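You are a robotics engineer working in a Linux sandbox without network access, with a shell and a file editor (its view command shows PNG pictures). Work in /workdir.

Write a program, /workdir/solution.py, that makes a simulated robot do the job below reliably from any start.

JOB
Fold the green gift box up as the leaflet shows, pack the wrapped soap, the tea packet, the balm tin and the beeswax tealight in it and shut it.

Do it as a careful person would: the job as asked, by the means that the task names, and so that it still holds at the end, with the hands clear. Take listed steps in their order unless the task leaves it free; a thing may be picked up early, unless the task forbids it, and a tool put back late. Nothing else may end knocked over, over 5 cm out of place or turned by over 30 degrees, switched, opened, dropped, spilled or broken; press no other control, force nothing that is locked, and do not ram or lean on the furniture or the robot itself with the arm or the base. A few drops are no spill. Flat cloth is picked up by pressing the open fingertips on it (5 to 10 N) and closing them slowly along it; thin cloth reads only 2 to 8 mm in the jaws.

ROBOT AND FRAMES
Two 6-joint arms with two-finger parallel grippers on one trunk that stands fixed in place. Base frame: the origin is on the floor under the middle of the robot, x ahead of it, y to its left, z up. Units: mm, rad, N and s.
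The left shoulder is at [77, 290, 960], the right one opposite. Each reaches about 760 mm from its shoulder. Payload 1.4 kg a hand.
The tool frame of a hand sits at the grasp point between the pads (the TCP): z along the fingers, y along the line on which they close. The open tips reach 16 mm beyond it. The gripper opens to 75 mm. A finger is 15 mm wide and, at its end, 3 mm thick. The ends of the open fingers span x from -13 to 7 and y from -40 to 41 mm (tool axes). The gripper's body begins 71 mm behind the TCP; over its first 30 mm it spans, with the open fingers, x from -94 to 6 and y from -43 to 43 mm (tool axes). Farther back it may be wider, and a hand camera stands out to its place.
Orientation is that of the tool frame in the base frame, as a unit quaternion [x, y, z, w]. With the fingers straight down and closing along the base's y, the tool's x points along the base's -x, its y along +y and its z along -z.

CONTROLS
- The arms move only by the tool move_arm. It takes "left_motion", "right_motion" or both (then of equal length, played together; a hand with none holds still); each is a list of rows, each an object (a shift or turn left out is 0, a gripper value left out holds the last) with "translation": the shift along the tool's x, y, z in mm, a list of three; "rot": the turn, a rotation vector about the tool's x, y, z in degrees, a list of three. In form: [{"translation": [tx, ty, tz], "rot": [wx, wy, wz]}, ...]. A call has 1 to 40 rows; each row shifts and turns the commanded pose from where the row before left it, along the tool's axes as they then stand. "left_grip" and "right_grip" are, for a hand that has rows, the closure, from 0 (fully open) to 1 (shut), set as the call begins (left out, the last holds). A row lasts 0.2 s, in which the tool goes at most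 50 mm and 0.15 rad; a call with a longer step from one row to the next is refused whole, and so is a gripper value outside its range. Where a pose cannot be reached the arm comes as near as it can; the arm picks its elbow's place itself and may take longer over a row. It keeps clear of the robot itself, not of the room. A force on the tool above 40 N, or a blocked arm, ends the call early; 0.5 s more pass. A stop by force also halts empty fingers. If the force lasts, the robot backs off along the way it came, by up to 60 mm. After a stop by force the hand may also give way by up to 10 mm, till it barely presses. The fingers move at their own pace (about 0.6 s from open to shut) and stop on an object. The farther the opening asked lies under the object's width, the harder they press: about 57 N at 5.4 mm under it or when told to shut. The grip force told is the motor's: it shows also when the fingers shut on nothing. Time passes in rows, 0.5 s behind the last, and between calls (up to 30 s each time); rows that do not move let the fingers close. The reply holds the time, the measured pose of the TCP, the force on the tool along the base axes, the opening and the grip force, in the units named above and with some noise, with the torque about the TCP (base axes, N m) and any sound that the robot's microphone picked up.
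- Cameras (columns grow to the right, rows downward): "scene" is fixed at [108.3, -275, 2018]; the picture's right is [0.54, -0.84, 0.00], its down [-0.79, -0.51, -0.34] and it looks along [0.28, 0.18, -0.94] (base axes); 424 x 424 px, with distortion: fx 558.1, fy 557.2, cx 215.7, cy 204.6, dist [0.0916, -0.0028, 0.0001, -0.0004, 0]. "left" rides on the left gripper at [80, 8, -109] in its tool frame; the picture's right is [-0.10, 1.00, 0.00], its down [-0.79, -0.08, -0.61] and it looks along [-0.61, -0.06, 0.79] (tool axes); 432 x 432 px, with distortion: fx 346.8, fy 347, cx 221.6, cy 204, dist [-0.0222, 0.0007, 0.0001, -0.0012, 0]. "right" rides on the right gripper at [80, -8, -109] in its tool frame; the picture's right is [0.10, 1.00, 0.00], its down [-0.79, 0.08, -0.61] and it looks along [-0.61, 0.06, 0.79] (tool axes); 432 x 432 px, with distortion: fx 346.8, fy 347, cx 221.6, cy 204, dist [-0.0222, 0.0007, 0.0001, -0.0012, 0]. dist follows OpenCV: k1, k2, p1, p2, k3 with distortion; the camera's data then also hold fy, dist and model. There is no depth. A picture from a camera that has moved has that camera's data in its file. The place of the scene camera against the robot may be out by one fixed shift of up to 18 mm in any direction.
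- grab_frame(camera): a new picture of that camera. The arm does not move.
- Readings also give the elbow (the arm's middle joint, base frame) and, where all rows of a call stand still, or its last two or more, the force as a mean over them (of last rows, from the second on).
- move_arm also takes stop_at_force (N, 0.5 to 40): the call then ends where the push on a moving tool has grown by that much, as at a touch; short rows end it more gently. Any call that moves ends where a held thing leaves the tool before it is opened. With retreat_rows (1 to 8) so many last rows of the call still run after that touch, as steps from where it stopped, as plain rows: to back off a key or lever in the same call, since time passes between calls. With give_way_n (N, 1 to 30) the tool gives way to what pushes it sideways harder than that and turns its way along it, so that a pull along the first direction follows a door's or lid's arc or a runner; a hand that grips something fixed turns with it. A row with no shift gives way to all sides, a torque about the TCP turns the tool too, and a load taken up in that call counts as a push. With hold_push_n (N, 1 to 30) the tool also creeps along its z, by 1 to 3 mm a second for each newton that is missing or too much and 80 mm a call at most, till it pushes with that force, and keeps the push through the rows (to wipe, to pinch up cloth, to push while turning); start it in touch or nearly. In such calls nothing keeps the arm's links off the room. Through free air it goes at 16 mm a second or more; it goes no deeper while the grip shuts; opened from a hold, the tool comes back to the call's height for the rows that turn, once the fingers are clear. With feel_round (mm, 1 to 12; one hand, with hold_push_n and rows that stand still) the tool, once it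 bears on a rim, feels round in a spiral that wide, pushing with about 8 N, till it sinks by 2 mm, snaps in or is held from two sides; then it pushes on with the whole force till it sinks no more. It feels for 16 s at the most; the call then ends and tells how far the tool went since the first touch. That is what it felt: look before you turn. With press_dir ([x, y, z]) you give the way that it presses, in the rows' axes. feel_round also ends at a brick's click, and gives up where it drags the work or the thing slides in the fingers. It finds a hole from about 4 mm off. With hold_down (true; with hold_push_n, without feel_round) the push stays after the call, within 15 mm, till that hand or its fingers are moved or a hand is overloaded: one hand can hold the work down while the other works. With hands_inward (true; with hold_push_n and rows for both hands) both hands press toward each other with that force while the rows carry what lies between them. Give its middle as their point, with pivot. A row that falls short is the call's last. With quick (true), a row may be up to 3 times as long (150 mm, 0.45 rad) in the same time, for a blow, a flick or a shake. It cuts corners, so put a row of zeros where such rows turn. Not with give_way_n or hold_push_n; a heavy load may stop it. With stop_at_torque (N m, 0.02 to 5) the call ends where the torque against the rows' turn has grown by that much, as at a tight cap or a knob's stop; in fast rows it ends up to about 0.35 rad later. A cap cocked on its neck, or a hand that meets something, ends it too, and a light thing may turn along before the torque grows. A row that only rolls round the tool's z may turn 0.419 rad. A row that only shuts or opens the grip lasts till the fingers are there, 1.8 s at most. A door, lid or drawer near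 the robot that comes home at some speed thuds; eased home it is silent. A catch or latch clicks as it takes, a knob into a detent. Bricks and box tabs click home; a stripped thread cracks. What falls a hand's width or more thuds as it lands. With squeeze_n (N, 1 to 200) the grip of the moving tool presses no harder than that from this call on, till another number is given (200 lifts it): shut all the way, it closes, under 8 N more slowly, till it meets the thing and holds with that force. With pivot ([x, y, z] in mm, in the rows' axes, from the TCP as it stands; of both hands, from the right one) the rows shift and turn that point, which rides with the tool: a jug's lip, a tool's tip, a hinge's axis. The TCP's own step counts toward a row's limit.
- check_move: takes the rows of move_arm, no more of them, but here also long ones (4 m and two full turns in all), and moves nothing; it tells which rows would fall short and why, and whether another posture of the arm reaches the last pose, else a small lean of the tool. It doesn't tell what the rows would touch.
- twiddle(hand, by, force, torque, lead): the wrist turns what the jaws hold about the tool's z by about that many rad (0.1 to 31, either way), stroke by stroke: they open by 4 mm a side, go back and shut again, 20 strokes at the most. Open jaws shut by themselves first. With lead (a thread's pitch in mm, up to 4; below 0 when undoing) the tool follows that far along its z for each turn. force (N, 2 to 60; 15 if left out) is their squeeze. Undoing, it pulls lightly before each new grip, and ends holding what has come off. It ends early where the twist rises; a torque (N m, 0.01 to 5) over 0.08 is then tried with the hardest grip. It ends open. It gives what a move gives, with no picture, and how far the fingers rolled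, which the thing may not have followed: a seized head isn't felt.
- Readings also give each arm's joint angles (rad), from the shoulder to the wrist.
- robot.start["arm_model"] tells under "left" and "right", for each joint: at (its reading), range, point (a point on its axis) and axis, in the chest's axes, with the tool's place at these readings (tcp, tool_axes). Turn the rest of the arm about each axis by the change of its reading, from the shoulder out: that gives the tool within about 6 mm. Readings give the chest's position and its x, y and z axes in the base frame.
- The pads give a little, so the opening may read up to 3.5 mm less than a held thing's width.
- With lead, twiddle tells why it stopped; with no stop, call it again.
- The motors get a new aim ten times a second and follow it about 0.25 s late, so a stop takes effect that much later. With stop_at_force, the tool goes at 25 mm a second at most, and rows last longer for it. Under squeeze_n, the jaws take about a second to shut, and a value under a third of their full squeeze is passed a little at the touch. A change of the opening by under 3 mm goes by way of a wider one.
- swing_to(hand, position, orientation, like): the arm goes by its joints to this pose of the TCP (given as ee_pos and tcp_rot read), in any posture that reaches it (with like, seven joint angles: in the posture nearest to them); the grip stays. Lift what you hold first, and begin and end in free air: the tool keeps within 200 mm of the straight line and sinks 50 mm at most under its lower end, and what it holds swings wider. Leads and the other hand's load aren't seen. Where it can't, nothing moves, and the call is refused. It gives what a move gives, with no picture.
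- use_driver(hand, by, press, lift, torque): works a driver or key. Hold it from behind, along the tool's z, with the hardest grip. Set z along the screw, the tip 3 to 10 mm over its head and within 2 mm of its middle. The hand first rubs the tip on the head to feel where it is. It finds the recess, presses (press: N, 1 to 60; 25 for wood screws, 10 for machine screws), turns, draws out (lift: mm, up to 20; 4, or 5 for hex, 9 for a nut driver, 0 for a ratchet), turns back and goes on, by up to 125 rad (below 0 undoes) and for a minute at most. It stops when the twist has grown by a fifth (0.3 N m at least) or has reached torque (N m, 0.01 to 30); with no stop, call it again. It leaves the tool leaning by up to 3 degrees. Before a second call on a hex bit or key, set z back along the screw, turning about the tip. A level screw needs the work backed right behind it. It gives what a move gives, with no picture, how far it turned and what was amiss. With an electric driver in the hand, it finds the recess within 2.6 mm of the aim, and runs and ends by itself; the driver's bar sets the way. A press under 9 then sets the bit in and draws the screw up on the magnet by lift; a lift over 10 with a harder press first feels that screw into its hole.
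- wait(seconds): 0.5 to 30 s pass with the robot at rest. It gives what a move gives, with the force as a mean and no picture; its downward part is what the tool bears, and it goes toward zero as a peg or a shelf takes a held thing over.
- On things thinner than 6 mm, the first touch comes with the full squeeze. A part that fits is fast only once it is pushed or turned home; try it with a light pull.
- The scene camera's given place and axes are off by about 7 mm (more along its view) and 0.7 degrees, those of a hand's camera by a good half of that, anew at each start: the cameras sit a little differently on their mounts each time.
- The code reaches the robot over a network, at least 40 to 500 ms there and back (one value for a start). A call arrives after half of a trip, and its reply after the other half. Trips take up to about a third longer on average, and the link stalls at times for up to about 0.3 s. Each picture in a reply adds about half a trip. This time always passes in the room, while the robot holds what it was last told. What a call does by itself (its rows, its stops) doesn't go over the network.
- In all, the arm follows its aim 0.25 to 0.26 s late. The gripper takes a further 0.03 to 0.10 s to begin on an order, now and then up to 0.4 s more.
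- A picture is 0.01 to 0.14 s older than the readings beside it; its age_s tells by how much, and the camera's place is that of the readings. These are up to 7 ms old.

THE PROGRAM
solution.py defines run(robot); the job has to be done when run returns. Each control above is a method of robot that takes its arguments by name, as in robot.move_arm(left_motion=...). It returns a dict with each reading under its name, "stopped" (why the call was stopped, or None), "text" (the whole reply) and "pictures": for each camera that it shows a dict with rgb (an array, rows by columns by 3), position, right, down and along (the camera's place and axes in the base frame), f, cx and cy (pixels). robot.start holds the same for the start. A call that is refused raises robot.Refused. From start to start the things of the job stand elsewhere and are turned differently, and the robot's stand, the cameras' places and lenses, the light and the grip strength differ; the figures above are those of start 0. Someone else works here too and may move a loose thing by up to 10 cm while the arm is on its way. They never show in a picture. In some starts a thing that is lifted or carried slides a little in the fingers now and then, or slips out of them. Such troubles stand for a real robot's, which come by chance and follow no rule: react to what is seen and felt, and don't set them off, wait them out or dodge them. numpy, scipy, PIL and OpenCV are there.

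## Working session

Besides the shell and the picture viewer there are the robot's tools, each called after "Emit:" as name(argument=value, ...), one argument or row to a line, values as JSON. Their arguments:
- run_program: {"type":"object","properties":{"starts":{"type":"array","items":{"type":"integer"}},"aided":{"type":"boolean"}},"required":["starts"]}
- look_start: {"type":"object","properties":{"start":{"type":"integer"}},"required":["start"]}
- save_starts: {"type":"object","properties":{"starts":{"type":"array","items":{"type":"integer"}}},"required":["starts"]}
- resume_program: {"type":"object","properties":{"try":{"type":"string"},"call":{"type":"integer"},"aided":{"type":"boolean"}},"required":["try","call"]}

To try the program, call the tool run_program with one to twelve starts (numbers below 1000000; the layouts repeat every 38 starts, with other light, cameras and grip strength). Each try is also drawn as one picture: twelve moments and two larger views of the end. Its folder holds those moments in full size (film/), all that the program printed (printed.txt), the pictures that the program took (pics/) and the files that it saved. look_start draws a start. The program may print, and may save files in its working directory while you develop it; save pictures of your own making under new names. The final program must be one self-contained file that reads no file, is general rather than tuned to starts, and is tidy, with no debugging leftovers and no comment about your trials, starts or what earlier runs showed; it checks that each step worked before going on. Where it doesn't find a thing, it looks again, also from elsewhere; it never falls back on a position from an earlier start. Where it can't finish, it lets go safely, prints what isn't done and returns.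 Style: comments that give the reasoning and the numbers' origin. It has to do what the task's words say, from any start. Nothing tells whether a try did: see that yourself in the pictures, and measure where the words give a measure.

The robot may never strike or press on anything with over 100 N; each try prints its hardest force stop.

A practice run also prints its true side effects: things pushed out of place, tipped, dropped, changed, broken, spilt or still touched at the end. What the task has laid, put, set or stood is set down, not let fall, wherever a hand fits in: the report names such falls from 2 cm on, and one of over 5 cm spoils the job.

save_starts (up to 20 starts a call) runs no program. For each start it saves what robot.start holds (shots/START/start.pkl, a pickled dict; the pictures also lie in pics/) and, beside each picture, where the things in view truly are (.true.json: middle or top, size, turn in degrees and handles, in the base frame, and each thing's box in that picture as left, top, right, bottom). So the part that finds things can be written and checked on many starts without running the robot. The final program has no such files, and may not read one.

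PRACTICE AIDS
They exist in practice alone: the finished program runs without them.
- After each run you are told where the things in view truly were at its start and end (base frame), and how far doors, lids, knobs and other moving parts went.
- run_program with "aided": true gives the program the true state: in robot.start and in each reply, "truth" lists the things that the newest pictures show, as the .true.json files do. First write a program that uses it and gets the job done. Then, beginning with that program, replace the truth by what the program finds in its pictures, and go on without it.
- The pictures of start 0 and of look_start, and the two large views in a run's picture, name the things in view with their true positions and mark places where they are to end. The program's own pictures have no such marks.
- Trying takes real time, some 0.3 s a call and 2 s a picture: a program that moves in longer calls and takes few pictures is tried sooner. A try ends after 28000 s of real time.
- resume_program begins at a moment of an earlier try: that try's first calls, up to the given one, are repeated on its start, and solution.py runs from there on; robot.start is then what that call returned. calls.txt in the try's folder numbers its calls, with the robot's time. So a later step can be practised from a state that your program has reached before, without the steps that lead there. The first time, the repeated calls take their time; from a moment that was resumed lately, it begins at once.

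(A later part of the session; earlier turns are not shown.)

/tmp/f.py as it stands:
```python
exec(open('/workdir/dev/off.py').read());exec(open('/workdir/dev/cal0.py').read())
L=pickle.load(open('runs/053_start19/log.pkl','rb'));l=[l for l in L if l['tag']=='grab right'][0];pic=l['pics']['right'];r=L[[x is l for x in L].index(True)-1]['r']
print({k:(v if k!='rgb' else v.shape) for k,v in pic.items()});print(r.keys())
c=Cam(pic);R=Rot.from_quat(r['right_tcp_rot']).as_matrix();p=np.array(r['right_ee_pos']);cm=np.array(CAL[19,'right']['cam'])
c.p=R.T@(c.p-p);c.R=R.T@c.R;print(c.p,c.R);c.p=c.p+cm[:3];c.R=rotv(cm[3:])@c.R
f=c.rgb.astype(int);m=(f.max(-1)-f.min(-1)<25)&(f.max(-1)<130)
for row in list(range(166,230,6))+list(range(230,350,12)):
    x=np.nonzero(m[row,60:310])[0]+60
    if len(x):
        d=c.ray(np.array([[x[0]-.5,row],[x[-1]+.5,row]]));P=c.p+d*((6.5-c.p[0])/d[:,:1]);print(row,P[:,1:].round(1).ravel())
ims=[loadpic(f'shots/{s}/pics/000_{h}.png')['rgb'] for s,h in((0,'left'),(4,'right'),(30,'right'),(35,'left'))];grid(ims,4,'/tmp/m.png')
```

Emit:
run_program(
  starts=[24,35,33,3,25,29,30,28],
  aided=true,
)

```text
start 24: the program ran to its end; ended at 139 s after 40 calls; force stops 0; side effects: none; picture: runs/054_start24/film.png
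truly, at the start (base frame, mm): green gift box middle [518.0, -349.0, 731.0], turned 21.0 degrees; wrapped soap middle [505.0, 42.0, 739.0], turned 160.0 degrees; green gift box inside top [518.0, -347.0, 733.0], turned 21.0 degrees; tea packet middle [566.0, 241.0, 739.0], turned 78.0 degrees; balm tin middle [651.0, 104.0, 739.0], turned -23.0 degrees; beeswax tealight middle [360.0, -8.0, 738.0], turned -40.0 degrees; mould tube middle [452.0, 395.0, 772.0], turned -90.0 degrees; mould tube middle [452.0, 320.0, 772.0], turned -90.0 degrees; pouring pan middle [422.0, 600.0, 737.0], turned -90.0 degrees; mould tube middle [537.0, 395.0, 772.0], turned -90.0 degrees; green gift box left lid wing middle [359.0, -211.0, 731.0], turned to 0.0 degrees (shut 90.0, open 0.0); green gift box left back ear middle [382.0, -301.0, 731.0], turned to 0.0 degrees (shut 90.0, open 0.0); wick bar middle [502.0, 600.0, 736.0], turned -90.0 degrees; mould tube middle [537.0, 320.0, 772.0], turned -90.0 degrees; green gift box lid middle [454.0, -178.0, 731.0], turned to 0.0 degrees (shut 90.0, open 0.0); green gift box back wall middle [485.0, -261.0, 731.0], turned to -0.0 degrees (shut 90.0, open 0.0)
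truly, at the end (base frame, mm): green gift box middle [518.0, -349.0, 731.0], turned 21.0 degrees; wrapped soap middle [505.0, 42.0, 739.0], turned 160.0 degrees; green gift box inside top [518.0, -347.0, 733.0], turned 21.0 degrees; tea packet middle [566.0, 241.0, 739.0], turned 78.0 degrees; balm tin middle [651.0, 104.0, 739.0], turned -23.0 degrees; beeswax tealight middle [360.0, -8.0, 738.0], turned -40.0 degrees; mould tube middle [452.0, 320.0, 772.0], turned -90.0 degrees; green gift box left back ear middle [382.0, -301.0, 731.0], turned to 0.0 degrees (shut 90.0, open 0.0); mould tube middle [452.0, 395.0, 772.0], turned -90.0 degrees; green gift box left side middle [414.0, -388.0, 731.0], turned to 0.0 degrees (shut 90.0, open 0.0); green gift box left lid wing middle [359.0, -211.0, 731.0], turned to 0.0 degrees (shut 90.0, open 0.0); mould tube middle [537.0, 320.0, 772.0], turned -90.0 degrees; green gift box back wall middle [485.0, -261.0, 731.0], turned to -0.0 degrees (shut 90.0, open 0.0); green gift box left front ear middle [448.0, -477.0, 731.0], turned to -0.0 degrees (shut 90.0, open 0.0); mould tube middle [537.0, 395.0, 772.0], turned -90.0 degrees; green gift box lid middle [454.0, -178.0, 731.0], turned to 0.0 degrees (shut 90.0, open 0.0)
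truly, parts that move: green gift box left lid wing turns from 90 (shut) to 0 (open) degrees: 0 at the start, 0 to 0 on the way, 0 at the end; green gift box left back ear turns from 90 (shut) to 0 (open) degrees: 0 at the start, 0 to 0 on the way, 0 at the end; green gift box lid turns from 90 (shut) to 0 (open) degrees: 0 at the start, 0 to 0 on the way, 0 at the end; green gift box back wall turns from 90 (shut) to 0 (open) degrees: -0 at the start, -0 to -0 on the way, -0 at the end; green gift box left side turns from 90 (shut) to 0 (open) degrees: 0 at the start, 0 to 0 on the way, 0 at the end; green gift box lid flap turns from 90 (shut) to 0 (open) degrees: 0 at the start, 0 to 0 on the way, 0 at the end; green gift box left front ear turns from 90 (shut) to 0 (open) degrees: -0 at the start, -0 to -0 on the way, -0 at the end; green gift box front wall turns from 90 (shut) to 0 (open) degrees: -0 at the start, -0 to -0 on the way, -0 at the end
4 left [560. 180. 730.] (480, 10, 315) 18
6 left [400.  60. 730.] (450, 10, 0) 19
8 left [380. 340. 730.] (450, 0, 0) 24
10 right [ 560. -220.  730.] (480, 10, 0) 18
12 right [ 400. -100.  730.] (450, 0, 0) 23
14 right [ 380. -380.  730.] (450, 0, 0) 24
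16 right [ 496.5 -293.   730. ] (420, 15, -60) 39
18 right [ 532.3 -386.3  730. ] (320, 15, -120) 39
20 right [ 457.1 -190.3  730. ] (320, 30, -30) 39
22 right [ 496.5 -293.   730. ] (330, 30, -30) 39
24 right [ 518. -349.  730.] (280, 30, 60) 38
26 right [ 471.4 -227.6  730. ] (280, 30, 90) 37
29 left [ 496.5 -293.   730. ] (420, 45, -90) 35
31 left [ 532.3 -386.3  730. ] (390, 45, -60) 29
33 left [ 457.1 -190.3  730. ] (320, 30, -60) 37
35 left [ 496.5 -293.   730. ] (400, 45, -30) 28
37 left [ 518. -349.  730.] (350, 45, -90) 20
39 left [ 471.4 -227.6  730. ] (350, 45, -60) 28

start 35: the program ran to its end; ended at 142 s after 40 calls; force stops 0; side effects: none; picture: runs/054_start35/film.png
truly, at the start (base frame, mm): green gift box middle [448.0, -353.0, 731.0], turned 21.0 degrees; wrapped soap middle [304.0, 218.0, 739.0], turned 88.0 degrees; green gift box inside top [447.0, -352.0, 733.0], turned 21.0 degrees; tea packet middle [470.0, 5.0, 739.0], turned -153.0 degrees; balm tin middle [342.0, 88.0, 739.0], turned -127.0 degrees; beeswax tealight middle [326.0, 0.0, 738.0], turned 67.0 degrees; green gift box back wall middle [415.0, -266.0, 731.0], turned to -0.0 degrees (shut 90.0, open 0.0); green gift box left back ear middle [311.0, -306.0, 731.0], turned to 0.0 degrees (shut 90.0, open 0.0); green gift box left side middle [344.0, -393.0, 731.0], turned to 0.0 degrees (shut 90.0, open 0.0); green gift box left lid wing middle [288.0, -216.0, 731.0], turned to 0.0 degrees (shut 90.0, open 0.0); green gift box lid middle [383.0, -183.0, 731.0], turned to -0.0 degrees (shut 90.0, open 0.0); green gift box right back ear middle [519.0, -227.0, 731.0], turned to 0.0 degrees (shut 90.0, open 0.0); green gift box front wall middle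 [481.0, -441.0, 731.0], turned to -0.0 degrees (shut 90.0, open 0.0); green gift box left front ear middle [378.0, -482.0, 731.0], turned to -0.0 degrees (shut 90.0, open 0.0); green gift box right side middle [552.0, -314.0, 731.0], turned to 0.0 degrees (shut 90.0, open 0.0); green gift box right lid wing middle [476.0, -145.0, 731.0], turned to 0.0 degrees (shut 90.0, open 0.0)
truly, at the end (base frame, mm): green gift box middle [448.0, -353.0, 731.0], turned 21.0 degrees; wrapped soap middle [304.0, 218.0, 739.0], turned 88.0 degrees; green gift box inside top [447.0, -352.0, 733.0], turned 21.0 degrees; tea packet middle [470.0, 5.0, 739.0], turned -153.0 degrees; balm tin middle [342.0, 88.0, 739.0], turned -127.0 degrees; beeswax tealight middle [326.0, 0.0, 738.0], turned 67.0 degrees; mould tube middle [352.0, 320.0, 772.0], turned -90.0 degrees; mould tube middle [352.0, 395.0, 772.0], turned -90.0 degrees; green gift box left back ear middle [311.0, -306.0, 731.0], turned to 0.0 degrees (shut 90.0, open 0.0); mould tube middle [437.0, 320.0, 772.0], turned -90.0 degrees; green gift box left side middle [344.0, -393.0, 731.0], turned to 0.0 degrees (shut 90.0, open 0.0); mould tube middle [437.0, 395.0, 772.0], turned -90.0 degrees; green gift box left lid wing middle [288.0, -216.0, 731.0], turned to 0.0 degrees (shut 90.0, open 0.0); green gift box back wall middle [415.0, -266.0, 731.0], turned to -0.0 degrees (shut 90.0, open 0.0); green gift box lid middle [383.0, -183.0, 731.0], turned to -0.0 degrees (shut 90.0, open 0.0); green gift box left front ear middle [378.0, -482.0, 731.0], turned to -0.0 degrees (shut 90.0, open 0.0)
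truly, parts that move: green gift box back wall turns from 90 (shut) to 0 (open) degrees: -0 at the start, -0 to -0 on the way, -0 at the end; green gift box left back ear turns from 90 (shut) to 0 (open) degrees: 0 at the start, 0 to 0 on the way, 0 at the end; green gift box left side turns from 90 (shut) to 0 (open) degrees: 0 at the start, 0 to 0 on the way, 0 at the end; green gift box left lid wing turns from 90 (shut) to 0 (open) degrees: 0 at the start, 0 to 0 on the way, 0 at the end; green gift box lid turns from 90 (shut) to 0 (open) degrees: -0 at the start, -0 to -0 on the way, -0 at the end; green gift box right back ear turns from 90 (shut) to 0 (open) degrees: 0 at the start, 0 to 0 on the way, 0 at the end; green gift box front wall turns from 90 (shut) to 0 (open) degrees: -0 at the start, -0 to -0 on the way, -0 at the end; green gift box left front ear turns from 90 (shut) to 0 (open) degrees: -0 at the start, -0 to -0 on the way, -0 at the end
4 left [560. 180. 730.] (480, 10, 315) 18
6 left [400.  60. 730.] (450, 10, 0) 19
8 left [380. 340. 730.] (450, 0, 0) 24
10 right [ 560. -220.  730.] (480, 10, 0) 18
12 right [ 400. -100.  730.] (450, 0, 0) 24
14 right [ 380. -380.  730.] (450, 0, 0) 24
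16 right [ 426.5 -297.   730. ] (420, 15, -90) 39
18 right [ 462.3 -390.3  730. ] (320, 15, -120) 39
20 right [ 387.1 -194.3  730. ] (320, 15, -30) 39
22 right [ 426.5 -297.   730. ] (330, 15, 0) 39
24 right [ 448. -353.  730.] (280, 30, 90) 37
26 right [ 401.4 -231.6  730. ] (280, 30, 0) 37
29 left [ 426.5 -297.   730. ] (420, 30, -90) 39
31 left [ 462.3 -390.3  730. ] (390, 45, -60) 27
33 left [ 387.1 -194.3  730. ] (320, 30, -120) 39
35 left [ 426.5 -297.   730. ] (330, 30, -60) 30
37 left [ 448. -353.  730.] (430, 55, -90) 19
39 left [ 401.4 -231.6  730. ] (350, 45, -60) 29

start 33: the program ran to its end; ended at 132 s after 41 calls; force stops 0; side effects: none; picture: runs/054_start33/film.png
truly, at the start (base frame, mm): green gift box middle [468.0, -283.0, 731.0], turned -151.0 degrees; wrapped soap middle [476.0, -61.0, 739.0], turned 160.0 degrees; green gift box inside top [469.0, -285.0, 733.0], turned -151.0 degrees; tea packet middle [589.0, 112.0, 739.0], turned -72.0 degrees; balm tin middle [460.0, 47.0, 739.0], turned -2.0 degrees; beeswax tealight middle [346.0, -89.0, 738.0], turned 11.0 degrees; mould tube middle [402.0, 395.0, 772.0], turned -90.0 degrees; mould tube middle [402.0, 320.0, 772.0], turned -90.0 degrees; green gift box right front ear middle [326.0, -253.0, 731.0], turned to -0.0 degrees (shut 90.0, open 0.0); green gift box wall top middle [410.0, -176.0, 731.0], turned to -0.0 degrees (shut 90.0, open 0.0); green gift box inner wall middle [397.0, -152.0, 731.0], turned to 0.0 degrees (shut 90.0, open 0.0); green gift box front wall middle [424.0, -201.0, 731.0], turned to -0.0 degrees (shut 90.0, open 0.0); green gift box right side middle [371.0, -336.0, 731.0], turned to 0.0 degrees (shut 90.0, open 0.0);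 mould tube middle [487.0, 395.0, 772.0], turned -90.0 degrees; mould tube middle [487.0, 320.0, 772.0], turned -90.0 degrees; pouring pan middle [372.0, 600.0, 737.0], turned -90.0 degrees
truly, at the end (base frame, mm): green gift box middle [468.0, -283.0, 731.0], turned -151.0 degrees; wrapped soap middle [476.0, -61.0, 739.0], turned 160.0 degrees; green gift box inside top [469.0, -285.0, 733.0], turned -151.0 degrees; tea packet middle [589.0, 112.0, 739.0], turned -72.0 degrees; balm tin middle [460.0, 47.0, 739.0], turned -2.0 degrees; beeswax tealight middle [346.0, -89.0, 738.0], turned 11.0 degrees; mould tube middle [402.0, 320.0, 772.0], turned -90.0 degrees; green gift box right side middle [371.0, -336.0, 731.0], turned to 0.0 degrees (shut 90.0, open 0.0); green gift box right front ear middle [326.0, -253.0, 731.0], turned to -0.0 degrees (shut 90.0, open 0.0); mould tube middle [487.0, 320.0, 772.0], turned -90.0 degrees; green gift box right back ear middle [416.0, -418.0, 731.0], turned to 0.0 degrees (shut 90.0, open 0.0); mould tube middle [487.0, 395.0, 772.0], turned -90.0 degrees; green gift box front wall middle [424.0, -201.0, 731.0], turned to -0.0 degrees (shut 90.0, open 0.0); green gift box wall top middle [410.0, -176.0, 731.0], turned to -0.0 degrees (shut 90.0, open 0.0); green gift box inner wall middle [397.0, -152.0, 731.0], turned to 0.0 degrees (shut 90.0, open 0.0); green gift box back wall middle [513.0, -366.0, 731.0], turned to -0.0 degrees (shut 90.0, open 0.0)
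truly, parts that move: green gift box right front ear turns from 90 (shut) to 0 (open) degrees: -0 at the start, -0 to -0 on the way, -0 at the end; green gift box wall top turns from 90 (shut) to 0 (open) degrees: -0 at the start, -0 to -0 on the way, -0 at the end; green gift box inner wall turns from 90 (shut) to 0 (open) degrees: 0 at the start, 0 to 0 on the way, 0 at the end; green gift box front wall turns from 90 (shut) to 0 (open) degrees: -0 at the start, -0 to -0 on the way, -0 at the end; green gift box right side turns from 90 (shut) to 0 (open) degrees: 0 at the start, 0 to 0 on the way, 0 at the end; green gift box left front ear turns from 90 (shut) to 0 (open) degrees: -0 at the start, -0 to -0 on the way, -0 at the end; green gift box right back ear turns from 90 (shut) to 0 (open) degrees: 0 at the start, 0 to 0 on the way, 0 at the end; green gift box back wall turns from 90 (shut) to 0 (open) degrees: -0 at the start, -0 to -0 on the way, -0 at the end
4 left [560. 180. 730.] (480, 10, 315) 18
6 left [400.  60. 730.] (450, 10, 0) 19
8 left [380. 340. 730.] (450, 0, 0) 24
10 right [ 560. -220.  730.] (480, 10, 0) 18
12 right [ 400. -100.  730.] (450, 0, 0) 22
14 right [ 380. -380.  730.] (450, 0, 0) 24
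16 right [ 497.1 -335.5  730. ] (420, 15, -60) 39
18 right [ 448.6 -248.   730. ] (320, 15, -120) 39
20 right [ 550.4 -431.7  730. ] (320, 15, -30) 39
22 right [ 497.1 -335.5  730. ] (330, 30, -60) 39
24 right [ 468. -283.  730.] (280, 30, 0) 39
26 right [ 531.  -396.7  730. ] (280, 30, 90) 37
30 left [ 497.1 -335.5  730. ] (420, 45, -90) 35
32 left [ 448.6 -248.   730. ] (320, 30, -60) 39
34 left [ 550.4 -431.7  730. ] (470, 55, -60) 14
36 left [ 497.1 -335.5  730. ] (400, 55, -60) 22
38 left [ 468. -283.  730.] (350, 55, -60) 25
40 left [ 531.  -396.7  730. ] (350, 45, -90) 14

start 3: the program ran to its end; ended at 154 s after 41 calls; force stops 0; side effects: none; picture: runs/054_start3/film.png
truly, at the start (base frame, mm): green gift box middle [334.0, -242.0, 731.0], turned 2.0 degrees; wrapped soap middle [422.0, 89.0, 739.0], turned 151.0 degrees; green gift box inside top [334.0, -240.0, 733.0], turned 2.0 degrees; tea packet middle [264.0, 150.0, 739.0], turned 35.0 degrees; balm tin middle [375.0, 215.0, 739.0], turned -152.0 degrees; beeswax tealight middle [328.0, 67.0, 738.0], turned -16.0 degrees; green gift box lid flap middle [325.0, 24.0, 731.0], turned to 0.0 degrees (shut 90.0, open 0.0); green gift box back wall middle [331.0, -148.0, 731.0], turned to -0.0 degrees (shut 90.0, open 0.0); green gift box left back ear middle [220.0, -152.0, 731.0], turned to 0.0 degrees (shut 90.0, open 0.0); green gift box left side middle [223.0, -246.0, 731.0], turned to -0.0 degrees (shut 90.0, open 0.0); green gift box lid middle [328.0, -60.0, 731.0], turned to -0.0 degrees (shut 90.0, open 0.0); green gift box left lid wing middle [228.0, -60.0, 731.0], turned to 0.0 degrees (shut 90.0, open 0.0); green gift box right back ear middle [442.0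, -145.0, 731.0], turned to 0.0 degrees (shut 90.0, open 0.0); mould tube middle [302.0, 370.0, 772.0], turned -90.0 degrees; green gift box front wall middle [338.0, -335.0, 731.0], turned to -0.0 degrees (shut 90.0, open 0.0); green gift box right side middle [446.0, -238.0, 731.0], turned to 0.0 degrees (shut 90.0, open 0.0)
truly, at the end (base frame, mm): green gift box middle [334.0, -242.0, 731.0], turned 2.0 degrees; wrapped soap middle [422.0, 89.0, 739.0], turned 151.0 degrees; green gift box inside top [334.0, -240.0, 733.0], turned 2.0 degrees; tea packet middle [264.0, 150.0, 739.0], turned 35.0 degrees; balm tin middle [375.0, 215.0, 739.0], turned -152.0 degrees; beeswax tealight middle [328.0, 67.0, 738.0], turned -16.0 degrees; mould tube middle [302.0, 370.0, 772.0], turned -90.0 degrees; mould tube middle [387.0, 370.0, 772.0], turned -90.0 degrees; mould tube middle [302.0, 445.0, 772.0], turned -90.0 degrees; green gift box front wall middle [338.0, -335.0, 731.0], turned to -0.0 degrees (shut 90.0, open 0.0); green gift box left front ear middle [227.0, -341.0, 731.0], turned to -0.0 degrees (shut 90.0, open 0.0); green gift box wall top middle [339.0, -363.0, 731.0], turned to -0.0 degrees (shut 90.0, open 0.0); mould tube middle [387.0, 445.0, 772.0], turned -90.0 degrees; green gift box inner wall middle [340.0, -391.0, 731.0], turned to -0.0 degrees (shut 90.0, open 0.0); green gift box left side middle [223.0, -246.0, 731.0], turned to -0.0 degrees (shut 90.0, open 0.0); wick pin middle [532.0, 353.0, 800.0], turned -90.0 degrees
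truly, parts that move: green gift box lid flap turns from 90 (shut) to 0 (open) degrees: 0 at the start, 0 to 0 on the way, 0 at the end; green gift box back wall turns from 90 (shut) to 0 (open) degrees: -0 at the start, -0 to -0 on the way, -0 at the end; green gift box left back ear turns from 90 (shut) to 0 (open) degrees: 0 at the start, 0 to 0 on the way, 0 at the end; green gift box left side turns from 90 (shut) to 0 (open) degrees: -0 at the start, -0 to -0 on the way, -0 at the end; green gift box lid turns from 90 (shut) to 0 (open) degrees: -0 at the start, -0 to -0 on the way, -0 at the end; green gift box left lid wing turns from 90 (shut) to 0 (open) degrees: 0 at the start, 0 to 0 on the way, 0 at the end; green gift box right back ear turns from 90 (shut) to 0 (open) degrees: 0 at the start, 0 to 0 on the way, 0 at the end; green gift box front wall turns from 90 (shut) to 0 (open) degrees: -0 at the start, -0 to -0 on the way, -0 at the end
4 left [560. 180. 730.] (480, 10, 315) 18
6 left [400.  60. 730.] (450, 10, 0) 19
8 left [380. 340. 730.] (450, 0, 0) 24
10 right [ 560. -220.  730.] (480, 10, 0) 18
12 right [ 400. -100.  730.] (450, 0, 0) 23
14 right [ 380. -380.  730.] (450, 0, 0) 24
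16 right [ 331.9 -182.   730. ] (420, 15, -60) 39
18 right [ 335.4 -282.   730. ] (320, 15, -120) 39
20 right [328.1 -72.1 730. ] (320, 15, 0) 39
22 right [ 331.9 -182.   730. ] (330, 15, 0) 39
24 right [ 334. -242.  730.] (280, 15, 0) 37
26 right [ 329.5 -112.1  730. ] (280, 30, 120) 37
30 left [ 331.9 -182.   730. ] (420, 15, -90) 39
32 left [ 335.4 -282.   730. ] (320, 30, -60) 39
34 left [328.1 -72.1 730. ] (320, 15, -120) 39
36 left [ 331.9 -182.   730. ] (330, 30, -60) 39
38 left [ 334. -242.  730.] (280, 15, -60) 31
40 left [ 329.5 -112.1  730. ] (280, 30, -60) 39

start 25: the program ran to its end; ended at 138 s after 41 calls; force stops 0; side effects: none; picture: runs/054_start25/film.png
truly, at the start (base frame, mm): green gift box middle [547.0, -211.0, 731.0], turned 28.0 degrees; wrapped soap middle [462.0, 228.0, 739.0], turned -86.0 degrees; green gift box inside top [546.0, -209.0, 733.0], turned 28.0 degrees; tea packet middle [555.0, 109.0, 739.0], turned -144.0 degrees; balm tin middle [575.0, 200.0, 739.0], turned 27.0 degrees; beeswax tealight middle [667.0, -5.0, 738.0], turned -14.0 degrees; green gift box left lid wing middle [371.0, -96.0, 731.0], turned to 0.0 degrees (shut 90.0, open 0.0); green gift box left back ear middle [405.0, -182.0, 731.0], turned to 0.0 degrees (shut 90.0, open 0.0); green gift box lid middle [460.0, -51.0, 731.0], turned to -0.0 degrees (shut 90.0, open 0.0); mould tube middle [502.0, 445.0, 772.0], turned -90.0 degrees; green gift box left side middle [450.0, -264.0, 731.0], turned to 0.0 degrees (shut 90.0, open 0.0); green gift box back wall middle [503.0, -128.0, 731.0], turned to -0.0 degrees (shut 90.0, open 0.0); green gift box lid flap middle [420.0, 23.0, 731.0], turned to 0.0 degrees (shut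 90.0, open 0.0); mould tube middle [502.0, 370.0, 772.0], turned -90.0 degrees; pouring pan middle [472.0, 650.0, 737.0], turned -90.0 degrees; green gift box left front ear middle [495.0, -347.0, 731.0], turned to -0.0 degrees (shut 90.0, open 0.0)
truly, at the end (base frame, mm): green gift box middle [547.0, -211.0, 731.0], turned 28.0 degrees; wrapped soap middle [462.0, 228.0, 739.0], turned -86.0 degrees; green gift box inside top [546.0, -209.0, 733.0], turned 28.0 degrees; tea packet middle [555.0, 109.0, 739.0], turned -144.0 degrees; balm tin middle [575.0, 200.0, 739.0], turned 27.0 degrees; beeswax tealight middle [667.0, -5.0, 738.0], turned -14.0 degrees; green gift box left side middle [450.0, -264.0, 731.0], turned to 0.0 degrees (shut 90.0, open 0.0); mould tube middle [502.0, 370.0, 772.0], turned -90.0 degrees; green gift box left back ear middle [405.0, -182.0, 731.0], turned to 0.0 degrees (shut 90.0, open 0.0); mould tube middle [502.0, 445.0, 772.0], turned -90.0 degrees; green gift box left front ear middle [495.0, -347.0, 731.0], turned to -0.0 degrees (shut 90.0, open 0.0); green gift box left lid wing middle [371.0, -96.0, 731.0], turned to 0.0 degrees (shut 90.0, open 0.0); mould tube middle [587.0, 370.0, 772.0], turned -90.0 degrees; green gift box back wall middle [503.0, -128.0, 731.0], turned to -0.0 degrees (shut 90.0, open 0.0); mould tube middle [587.0, 445.0, 772.0], turned -90.0 degrees; green gift box front wall middle [592.0, -293.0, 731.0], turned to -0.0 degrees (shut 90.0, open 0.0)
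truly, parts that move: green gift box left lid wing turns from 90 (shut) to 0 (open) degrees: 0 at the start, 0 to 0 on the way, 0 at the end; green gift box left back ear turns from 90 (shut) to 0 (open) degrees: 0 at the start, 0 to 0 on the way, 0 at the end; green gift box lid turns from 90 (shut) to 0 (open) degrees: -0 at the start, -0 to -0 on the way, -0 at the end; green gift box left side turns from 90 (shut) to 0 (open) degrees: 0 at the start, 0 to 0 on the way, 0 at the end; green gift box back wall turns from 90 (shut) to 0 (open) degrees: -0 at the start, -0 to -0 on the way, -0 at the end; green gift box lid flap turns from 90 (shut) to 0 (open) degrees: 0 at the start, 0 to 0 on the way, 0 at the end; green gift box left front ear turns from 90 (shut) to 0 (open) degrees: -0 at the start, -0 to -0 on the way, -0 at the end; green gift box front wall turns from 90 (shut) to 0 (open) degrees: -0 at the start, -0 to -0 on the way, -0 at the end
4 left [560. 180. 730.] (480, 10, 315) 18
6 left [400.  60. 730.] (450, 10, 0) 19
8 left [380. 340. 730.] (450, 0, 0) 24
10 right [ 560. -220.  730.] (480, 10, 0) 18
12 right [ 400. -100.  730.] (450, 0, 0) 24
14 right [ 380. -380.  730.] (450, 0, 0) 24
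16 right [ 518.8 -158.   730. ] (420, 15, -60) 39
18 right [ 565.8 -246.3  730. ] (320, 15, -90) 39
20 right [467.2 -60.9 730. ] (320, 15, 0) 39
22 right [ 518.8 -158.   730. ] (330, 15, 30) 39
24 right [ 547. -211.  730.] (280, 30, 0) 39
26 right [486.  -96.2 730. ] (280, 30, 60) 37
30 left [ 518.8 -158.   730. ] (420, 30, -90) 39
32 left [ 565.8 -246.3  730. ] (390, 30, -30) 33
34 left [467.2 -60.9 730. ] (320, 30, -60) 39
36 left [ 518.8 -158.   730. ] (330, 45, -30) 35
38 left [ 547. -211.  730.] (350, 45, -60) 24
40 left [486.  -96.2 730. ] (350, 30, 0) 32

start 29: the program ran to its end; ended at 128 s after 42 calls; force stops 0; side effects: none; picture: runs/054_start29/film.png
truly, at the start (base frame, mm): green gift box middle [335.0, -174.0, 731.0], turned 36.0 degrees; wrapped soap middle [346.0, 189.0, 739.0], turned -42.0 degrees; green gift box inside top [334.0, -173.0, 733.0], turned 36.0 degrees; tea packet middle [444.0, 120.0, 739.0], turned -20.0 degrees; balm tin middle [292.0, 284.0, 739.0], turned -97.0 degrees; beeswax tealight middle [461.0, 259.0, 738.0], turned 55.0 degrees; green gift box lid middle [228.0, -27.0, 731.0], turned to -0.0 degrees (shut 90.0, open 0.0); green gift box back wall middle [280.0, -98.0, 731.0], turned to -0.0 degrees (shut 90.0, open 0.0); green gift box right lid wing middle [307.0, 35.0, 731.0], turned to 0.0 degrees (shut 90.0, open 0.0); green gift box right back ear middle [370.0, -33.0, 731.0], turned to 0.0 degrees (shut 90.0, open 0.0); green gift box lid flap middle [178.0, 41.0, 731.0], turned to 0.0 degrees (shut 90.0, open 0.0); green gift box left lid wing middle [145.0, -83.0, 731.0], turned to 0.0 degrees (shut 90.0, open 0.0); mould tube middle [302.0, 470.0, 772.0], turned -90.0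 degrees; green gift box left back ear middle [190.0, -164.0, 731.0], turned to 0.0 degrees (shut 90.0, open 0.0); mould tube middle [387.0, 470.0, 772.0], turned -90.0 degrees; green gift box right side middle [425.0, -109.0, 731.0], turned to -0.0 degrees (shut 90.0, open 0.0)
truly, at the end (base frame, mm): green gift box middle [335.0, -174.0, 731.0], turned 36.0 degrees; wrapped soap middle [346.0, 189.0, 739.0], turned -42.0 degrees; green gift box inside top [334.0, -173.0, 733.0], turned 36.0 degrees; balm tin middle [292.0, 284.0, 739.0], turned -97.0 degrees; beeswax tealight middle [461.0, 259.0, 738.0], turned 55.0 degrees; mould tube middle [302.0, 470.0, 772.0], turned -90.0 degrees; green gift box left front ear middle [301.0, -316.0, 731.0], turned to -0.0 degrees (shut 90.0, open 0.0); mould tube middle [387.0, 470.0, 772.0], turned -90.0 degrees; green gift box left side middle [245.0, -239.0, 731.0], turned to 0.0 degrees (shut 90.0, open 0.0); green gift box front wall middle [390.0, -250.0, 731.0], turned to -0.0 degrees (shut 90.0, open 0.0); green gift box wall top middle [406.0, -273.0, 731.0], turned to -0.0 degrees (shut 90.0, open 0.0); green gift box inner wall middle [423.0, -295.0, 731.0], turned to -0.0 degrees (shut 90.0, open 0.0); mould tube middle [302.0, 545.0, 772.0], turned -90.0 degrees; mould tube middle [387.0, 545.0, 772.0], turned -90.0 degrees; green gift box left back ear middle [190.0, -164.0, 731.0], turned to 0.0 degrees (shut 90.0, open 0.0); wick pin middle [532.0, 487.0, 800.0], turned -90.0 degrees
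truly, parts that move: green gift box lid turns from 90 (shut) to 0 (open) degrees: -0 at the start, -0 to -0 on the way, -0 at the end; green gift box back wall turns from 90 (shut) to 0 (open) degrees: -0 at the start, -0 to -0 on the way, -0 at the end; green gift box right lid wing turns from 90 (shut) to 0 (open) degrees: 0 at the start, 0 to 0 on the way, 0 at the end; green gift box right back ear turns from 90 (shut) to 0 (open) degrees: 0 at the start, 0 to 0 on the way, 0 at the end; green gift box lid flap turns from 90 (shut) to 0 (open) degrees: 0 at the start, 0 to 0 on the way, 0 at the end; green gift box left lid wing turns from 90 (shut) to 0 (open) degrees: 0 at the start, 0 to 0 on the way, 0 at the end; green gift box left back ear turns from 90 (shut) to 0 (open) degrees: 0 at the start, 0 to 0 on the way, 0 at the end; green gift box right side turns from 90 (shut) to 0 (open) degrees: -0 at the start, -0 to -0 on the way, -0 at the end
4 left [560. 180. 730.] (480, 10, 315) 18
6 left [400.  60. 730.] (450, 10, 0) 19
8 left [380. 340. 730.] (450, 0, 0) 24
10 right [ 560. -220.  730.] (480, 10, 0) 18
12 right [ 400. -100.  730.] (450, 0, 0) 24
14 right [ 380. -380.  730.] (450, 0, 0) 24
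16 right [ 299.7 -125.5  730. ] (420, 15, -90) 39
19 right [ 358.5 -206.4  730. ] (320, 15, -120) 39
21 right [235.1 -36.5 730. ] (320, 15, -60) 39
23 right [ 299.7 -125.5  730. ] (330, 15, 0) 39
25 right [ 335. -174.  730.] (280, 15, 0) 39
27 right [258.6 -68.8 730. ] (280, 30, 120) 39
31 left [ 299.7 -125.5  730. ] (420, 15, -120) 39
33 left [ 358.5 -206.4  730. ] (320, 15, -60) 39
35 left [235.1 -36.5 730. ] (320, 15, -60) 39
37 left [ 299.7 -125.5  730. ] (330, 30, -90) 39
39 left [ 335. -174.  730.] (280, 15, -60) 30
41 left [258.6 -68.8 730. ] (280, 30, -60) 37

start 30: the program ran to its end; ended at 145 s after 41 calls; force stops 0; side effects: none; picture: runs/054_start30/film.png
truly, at the start (base frame, mm): green gift box middle [461.0, -73.0, 731.0], turned -14.0 degrees; wrapped soap middle [544.0, 277.0, 739.0], turned -166.0 degrees; green gift box inside top [461.0, -71.0, 733.0], turned -14.0 degrees; tea packet middle [379.0, 274.0, 739.0], turned -30.0 degrees; balm tin middle [352.0, 152.0, 739.0], turned 116.0 degrees; beeswax tealight middle [454.0, 390.0, 738.0], turned 155.0 degrees; green gift box left side middle [353.0, -46.0, 731.0], turned to 0.0 degrees (shut 90.0, open 0.0); green gift box left front ear middle [330.0, -138.0, 731.0], turned to -0.0 degrees (shut 90.0, open 0.0); green gift box left back ear middle [376.0, 45.0, 731.0], turned to 0.0 degrees (shut 90.0, open 0.0); green gift box front wall middle [438.0, -164.0, 731.0], turned to -0.0 degrees (shut 90.0, open 0.0); green gift box wall top middle [431.0, -191.0, 731.0], turned to -0.0 degrees (shut 90.0, open 0.0); green gift box left lid wing middle [409.0, 131.0, 731.0], turned to 0.0 degrees (shut 90.0, open 0.0); green gift box inner wall middle [424.0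, -217.0, 731.0], turned to -0.0 degrees (shut 90.0, open 0.0); green gift box back wall middle [484.0, 18.0, 731.0], turned to -0.0 degrees (shut 90.0, open 0.0); green gift box lid flap middle [527.0, 185.0, 731.0], turned to 0.0 degrees (shut 90.0, open 0.0); green gift box lid middle [506.0, 104.0, 731.0], turned to -0.0 degrees (shut 90.0, open 0.0)
truly, at the end (base frame, mm): green gift box middle [461.0, -73.0, 731.0], turned -14.0 degrees; wrapped soap middle [544.0, 277.0, 739.0], turned -166.0 degrees; green gift box inside top [461.0, -71.0, 733.0], turned -14.0 degrees; tea packet middle [379.0, 274.0, 739.0], turned -30.0 degrees; balm tin middle [352.0, 152.0, 739.0], turned 116.0 degrees; beeswax tealight middle [454.0, 390.0, 738.0], turned 155.0 degrees; mould tube middle [402.0, 520.0, 772.0], turned -90.0 degrees; green gift box inner wall middle [424.0, -217.0, 731.0], turned to -0.0 degrees (shut 90.0, open 0.0); green gift box left front ear middle [330.0, -138.0, 731.0], turned to -0.0 degrees (shut 90.0, open 0.0); green gift box wall top middle [431.0, -191.0, 731.0], turned to -0.0 degrees (shut 90.0, open 0.0); green gift box front wall middle [438.0, -164.0, 731.0], turned to -0.0 degrees (shut 90.0, open 0.0); green gift box left lid wing middle [409.0, 131.0, 731.0], turned to 0.0 degrees (shut 90.0, open 0.0); mould tube middle [487.0, 520.0, 772.0], turned -90.0 degrees; mould tube middle [402.0, 595.0, 772.0], turned -90.0 degrees; green gift box lid flap middle [527.0, 185.0, 731.0], turned to 0.0 degrees (shut 90.0, open 0.0); green gift box left side middle [353.0, -46.0, 731.0], turned to 0.0 degrees (shut 90.0, open 0.0)
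truly, parts that move: green gift box left side turns from 90 (shut) to 0 (open) degrees: 0 at the start, 0 to 0 on the way, 0 at the end; green gift box left front ear turns from 90 (shut) to 0 (open) degrees: -0 at the start, -0 to -0 on the way, -0 at the end; green gift box left back ear turns from 90 (shut) to 0 (open) degrees: 0 at the start, 0 to 0 on the way, 0 at the end; green gift box front wall turns from 90 (shut) to 0 (open) degrees: -0 at the start, -0 to -0 on the way, -0 at the end; green gift box wall top turns from 90 (shut) to 0 (open) degrees: -0 at the start, -0 to -0 on the way, -0 at the end; green gift box left lid wing turns from 90 (shut) to 0 (open) degrees: 0 at the start, 0 to 0 on the way, 0 at the end; green gift box inner wall turns from 90 (shut) to 0 (open) degrees: -0 at the start, -0 to -0 on the way, -0 at the end; green gift box back wall turns from 90 (shut) to 0 (open) degrees: -0 at the start, -0 to -0 on the way, -0 at the end
4 left [560. 180. 730.] (480, 10, 315) 18
6 left [400.  60. 730.] (450, 10, 0) 19
8 left [380. 340. 730.] (450, 0, 0) 24
10 right [ 560. -220.  730.] (480, 10, 0) 18
12 right [ 400. -100.  730.] (450, 0, 0) 24
14 right [ 380. -380.  730.] (450, 0, 0) 24
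16 right [475.5 -14.8 730. ] (420, 15, -30) 39
18 right [ 451.3 -111.8  730. ] (320, 15, -90) 39
20 right [502.1  92.  730. ] (320, 30, 30) 39
22 right [475.5 -14.8 730. ] (330, 30, 0) 39
24 right [461. -73. 730.] (280, 30, 60) 39
26 right [492.4  53.1 730. ] (280, 15, 30) 33
30 left [475.5 -14.8 730. ] (420, 15, -90) 39
32 left [ 451.3 -111.8  730. ] (320, 15, -90) 39
34 left [502.1  92.  730. ] (320, 30, -60) 39
36 left [475.5 -14.8 730. ] (330, 30, -30) 39
38 left [461. -73. 730.] (350, 30, 30) 33
40 left [492.4  53.1 730. ] (280, 30, 60) 37

start 28: the program ran to its end; ended at 135 s after 41 calls; force stops 0; side effects: none; picture: runs/054_start28/film.png
truly, at the start (base frame, mm): green gift box middle [436.0, -265.0, 731.0], turned -25.0 degrees; wrapped soap middle [641.0, 63.0, 739.0], turned -109.0 degrees; green gift box inside top [437.0, -263.0, 733.0], turned -25.0 degrees; tea packet middle [418.0, 166.0, 739.0], turned 101.0 degrees; balm tin middle [405.0, 45.0, 739.0], turned 82.0 degrees; beeswax tealight middle [570.0, 166.0, 738.0], turned 62.0 degrees; green gift box left side middle [335.0, -218.0, 731.0], turned to -0.0 degrees (shut 90.0, open 0.0); green gift box left back ear middle [374.0, -134.0, 731.0], turned to 0.0 degrees (shut 90.0, open 0.0); green gift box left front ear middle [296.0, -305.0, 731.0], turned to -0.0 degrees (shut 90.0, open 0.0); green gift box left lid wing middle [422.0, -54.0, 731.0], turned to 0.0 degrees (shut 90.0, open 0.0); green gift box back wall middle [475.0, -179.0, 731.0], turned to -0.0 degrees (shut 90.0, open 0.0); green gift box front wall middle [397.0, -350.0, 731.0], turned to -0.0 degrees (shut 90.0, open 0.0); green gift box wall top middle [386.0, -375.0, 731.0],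 turned to -0.0 degrees (shut 90.0, open 0.0); green gift box inner wall middle [374.0, -400.0, 731.0], turned to -0.0 degrees (shut 90.0, open 0.0); green gift box lid middle [512.0, -99.0, 731.0], turned to -0.0 degrees (shut 90.0, open 0.0); green gift box lid flap middle [547.0, -22.0, 731.0], turned to 0.0 degrees (shut 90.0, open 0.0)
truly, at the end (base frame, mm): green gift box middle [436.0, -265.0, 731.0], turned -25.0 degrees; wrapped soap middle [641.0, 63.0, 739.0], turned -109.0 degrees; green gift box inside top [437.0, -263.0, 733.0], turned -25.0 degrees; tea packet middle [418.0, 166.0, 739.0], turned 101.0 degrees; balm tin middle [405.0, 45.0, 739.0], turned 82.0 degrees; beeswax tealight middle [570.0, 166.0, 738.0], turned 62.0 degrees; mould tube middle [402.0, 370.0, 772.0], turned -90.0 degrees; green gift box left front ear middle [296.0, -305.0, 731.0], turned to -0.0 degrees (shut 90.0, open 0.0); mould tube middle [402.0, 445.0, 772.0], turned -90.0 degrees; green gift box wall top middle [386.0, -375.0, 731.0], turned to -0.0 degrees (shut 90.0, open 0.0); green gift box inner wall middle [374.0, -400.0, 731.0], turned to -0.0 degrees (shut 90.0, open 0.0); green gift box front wall middle [397.0, -350.0, 731.0], turned to -0.0 degrees (shut 90.0, open 0.0); green gift box left side middle [335.0, -218.0, 731.0], turned to -0.0 degrees (shut 90.0, open 0.0); mould tube middle [487.0, 370.0, 772.0], turned -90.0 degrees; mould tube middle [487.0, 445.0, 772.0], turned -90.0 degrees; green gift box left back ear middle [374.0, -134.0, 731.0], turned to 0.0 degrees (shut 90.0, open 0.0)
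truly, parts that move: green gift box left side turns from 90 (shut) to 0 (open) degrees: -0 at the start, -0 to -0 on the way, -0 at the end; green gift box left back ear turns from 90 (shut) to 0 (open) degrees: 0 at the start, 0 to 0 on the way, 0 at the end; green gift box left front ear turns from 90 (shut) to 0 (open) degrees: -0 at the start, -0 to -0 on the way, -0 at the end; green gift box left lid wing turns from 90 (shut) to 0 (open) degrees: 0 at the start, 0 to 0 on the way, 0 at the end; green gift box back wall turns from 90 (shut) to 0 (open) degrees: -0 at the start, -0 to -0 on the way, -0 at the end; green gift box front wall turns from 90 (shut) to 0 (open) degrees: -0 at the start, -0 to -0 on the way, -0 at the end; green gift box wall top turns from 90 (shut) to 0 (open) degrees: -0 at the start, -0 to -0 on the way, -0 at the end; green gift box inner wall turns from 90 (shut) to 0 (open) degrees: -0 at the start, -0 to -0 on the way, -0 at the end
4 left [560. 180. 730.] (480, 10, 315) 18
6 left [400.  60. 730.] (450, 10, 0) 19
8 left [380. 340. 730.] (450, 0, 0) 24
10 right [ 560. -220.  730.] (480, 10, 0) 18
12 right [ 400. -100.  730.] (450, 0, 0) 23
14 right [ 380. -380.  730.] (450, 0, 0) 24
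16 right [ 461.4 -210.6  730. ] (420, 15, -60) 39
18 right [ 419.1 -301.3  730. ] (320, 15, -120) 39
20 right [ 507.8 -110.9  730. ] (320, 30, -30) 39
22 right [ 461.4 -210.6  730. ] (330, 15, 30) 39
24 right [ 436. -265.  730.] (280, 30, 30) 39
26 right [ 490.9 -147.2  730. ] (280, 15, 30) 34
30 left [ 461.4 -210.6  730. ] (420, 30, -90) 39
32 left [ 419.1 -301.3  730. ] (320, 30, -60) 39
34 left [ 507.8 -110.9  730. ] (320, 45, -60) 35
36 left [ 461.4 -210.6  730. ] (330, 45, -60) 34
38 left [ 436. -265.  730.] (350, 45, -30) 28
40 left [ 490.9 -147.2  730. ] (350, 30, 0) 32
```

```bash
ls /workdir/runs | tail -8
```

```text
054_start24
054_start25
054_start28
054_start29
054_start3
054_start30
054_start33
054_start35
```

```bash
cd /workdir; ls; wc -l dev/*.py; ls runs | tail -20; cat mk.sh
```

```text
__pycache__
dev
keep
mk.sh
mont.py
pics
res.py
runs
shots
solution.py
start0
txt.py
   36 dev/bot0.py
  125 dev/bot1.py
   39 dev/br.py
    1 dev/cal0.py
   19 dev/cam.py
   34 dev/col.py
   14 dev/e1.py
   37 dev/e10.py
   32 dev/e11.py
   53 dev/e12.py
   17 dev/e13.py
   36 dev/e14.py
   35 dev/e15.py
   19 dev/e16.py
   16 dev/e17.py
   29 dev/e2.py
   13 dev/e3.py
   19 dev/e4.py
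   27 dev/e5.py
   35 dev/e6.py
   30 dev/e7.py
   34 dev/e8.py
   33 dev/e9.py
   30 dev/f1.py
   21 dev/f2.py
   23 dev/f3.py
    5 dev/fakex.py
   49 dev/fit0.py
   55 dev/kin.py
   46 dev/model.py
   36 dev/off.py
   64 dev/plan.py
    1 dev/res.py
  192 dev/rig.py
   38 dev/s1.py
  287 dev/skills.py
 1580 total
042_start19
043_start19
044_start19
045_start19
046_start19
047_start19
048_start19
049_start19
050_start19
051_start19
052_start19
053_start19
054_start24
054_start25
054_start28
054_start29
054_start3
054_start30
054_start33
054_start35
#!/bin/bash
# usage: mk.sh file...   concatenates dev files into solution.py
cd /workdir; : > solution.py; for f in "$@"; do cat dev/$f.py >> solution.py; echo >> solution.py; done; python3 -m py_compile solution.py
```

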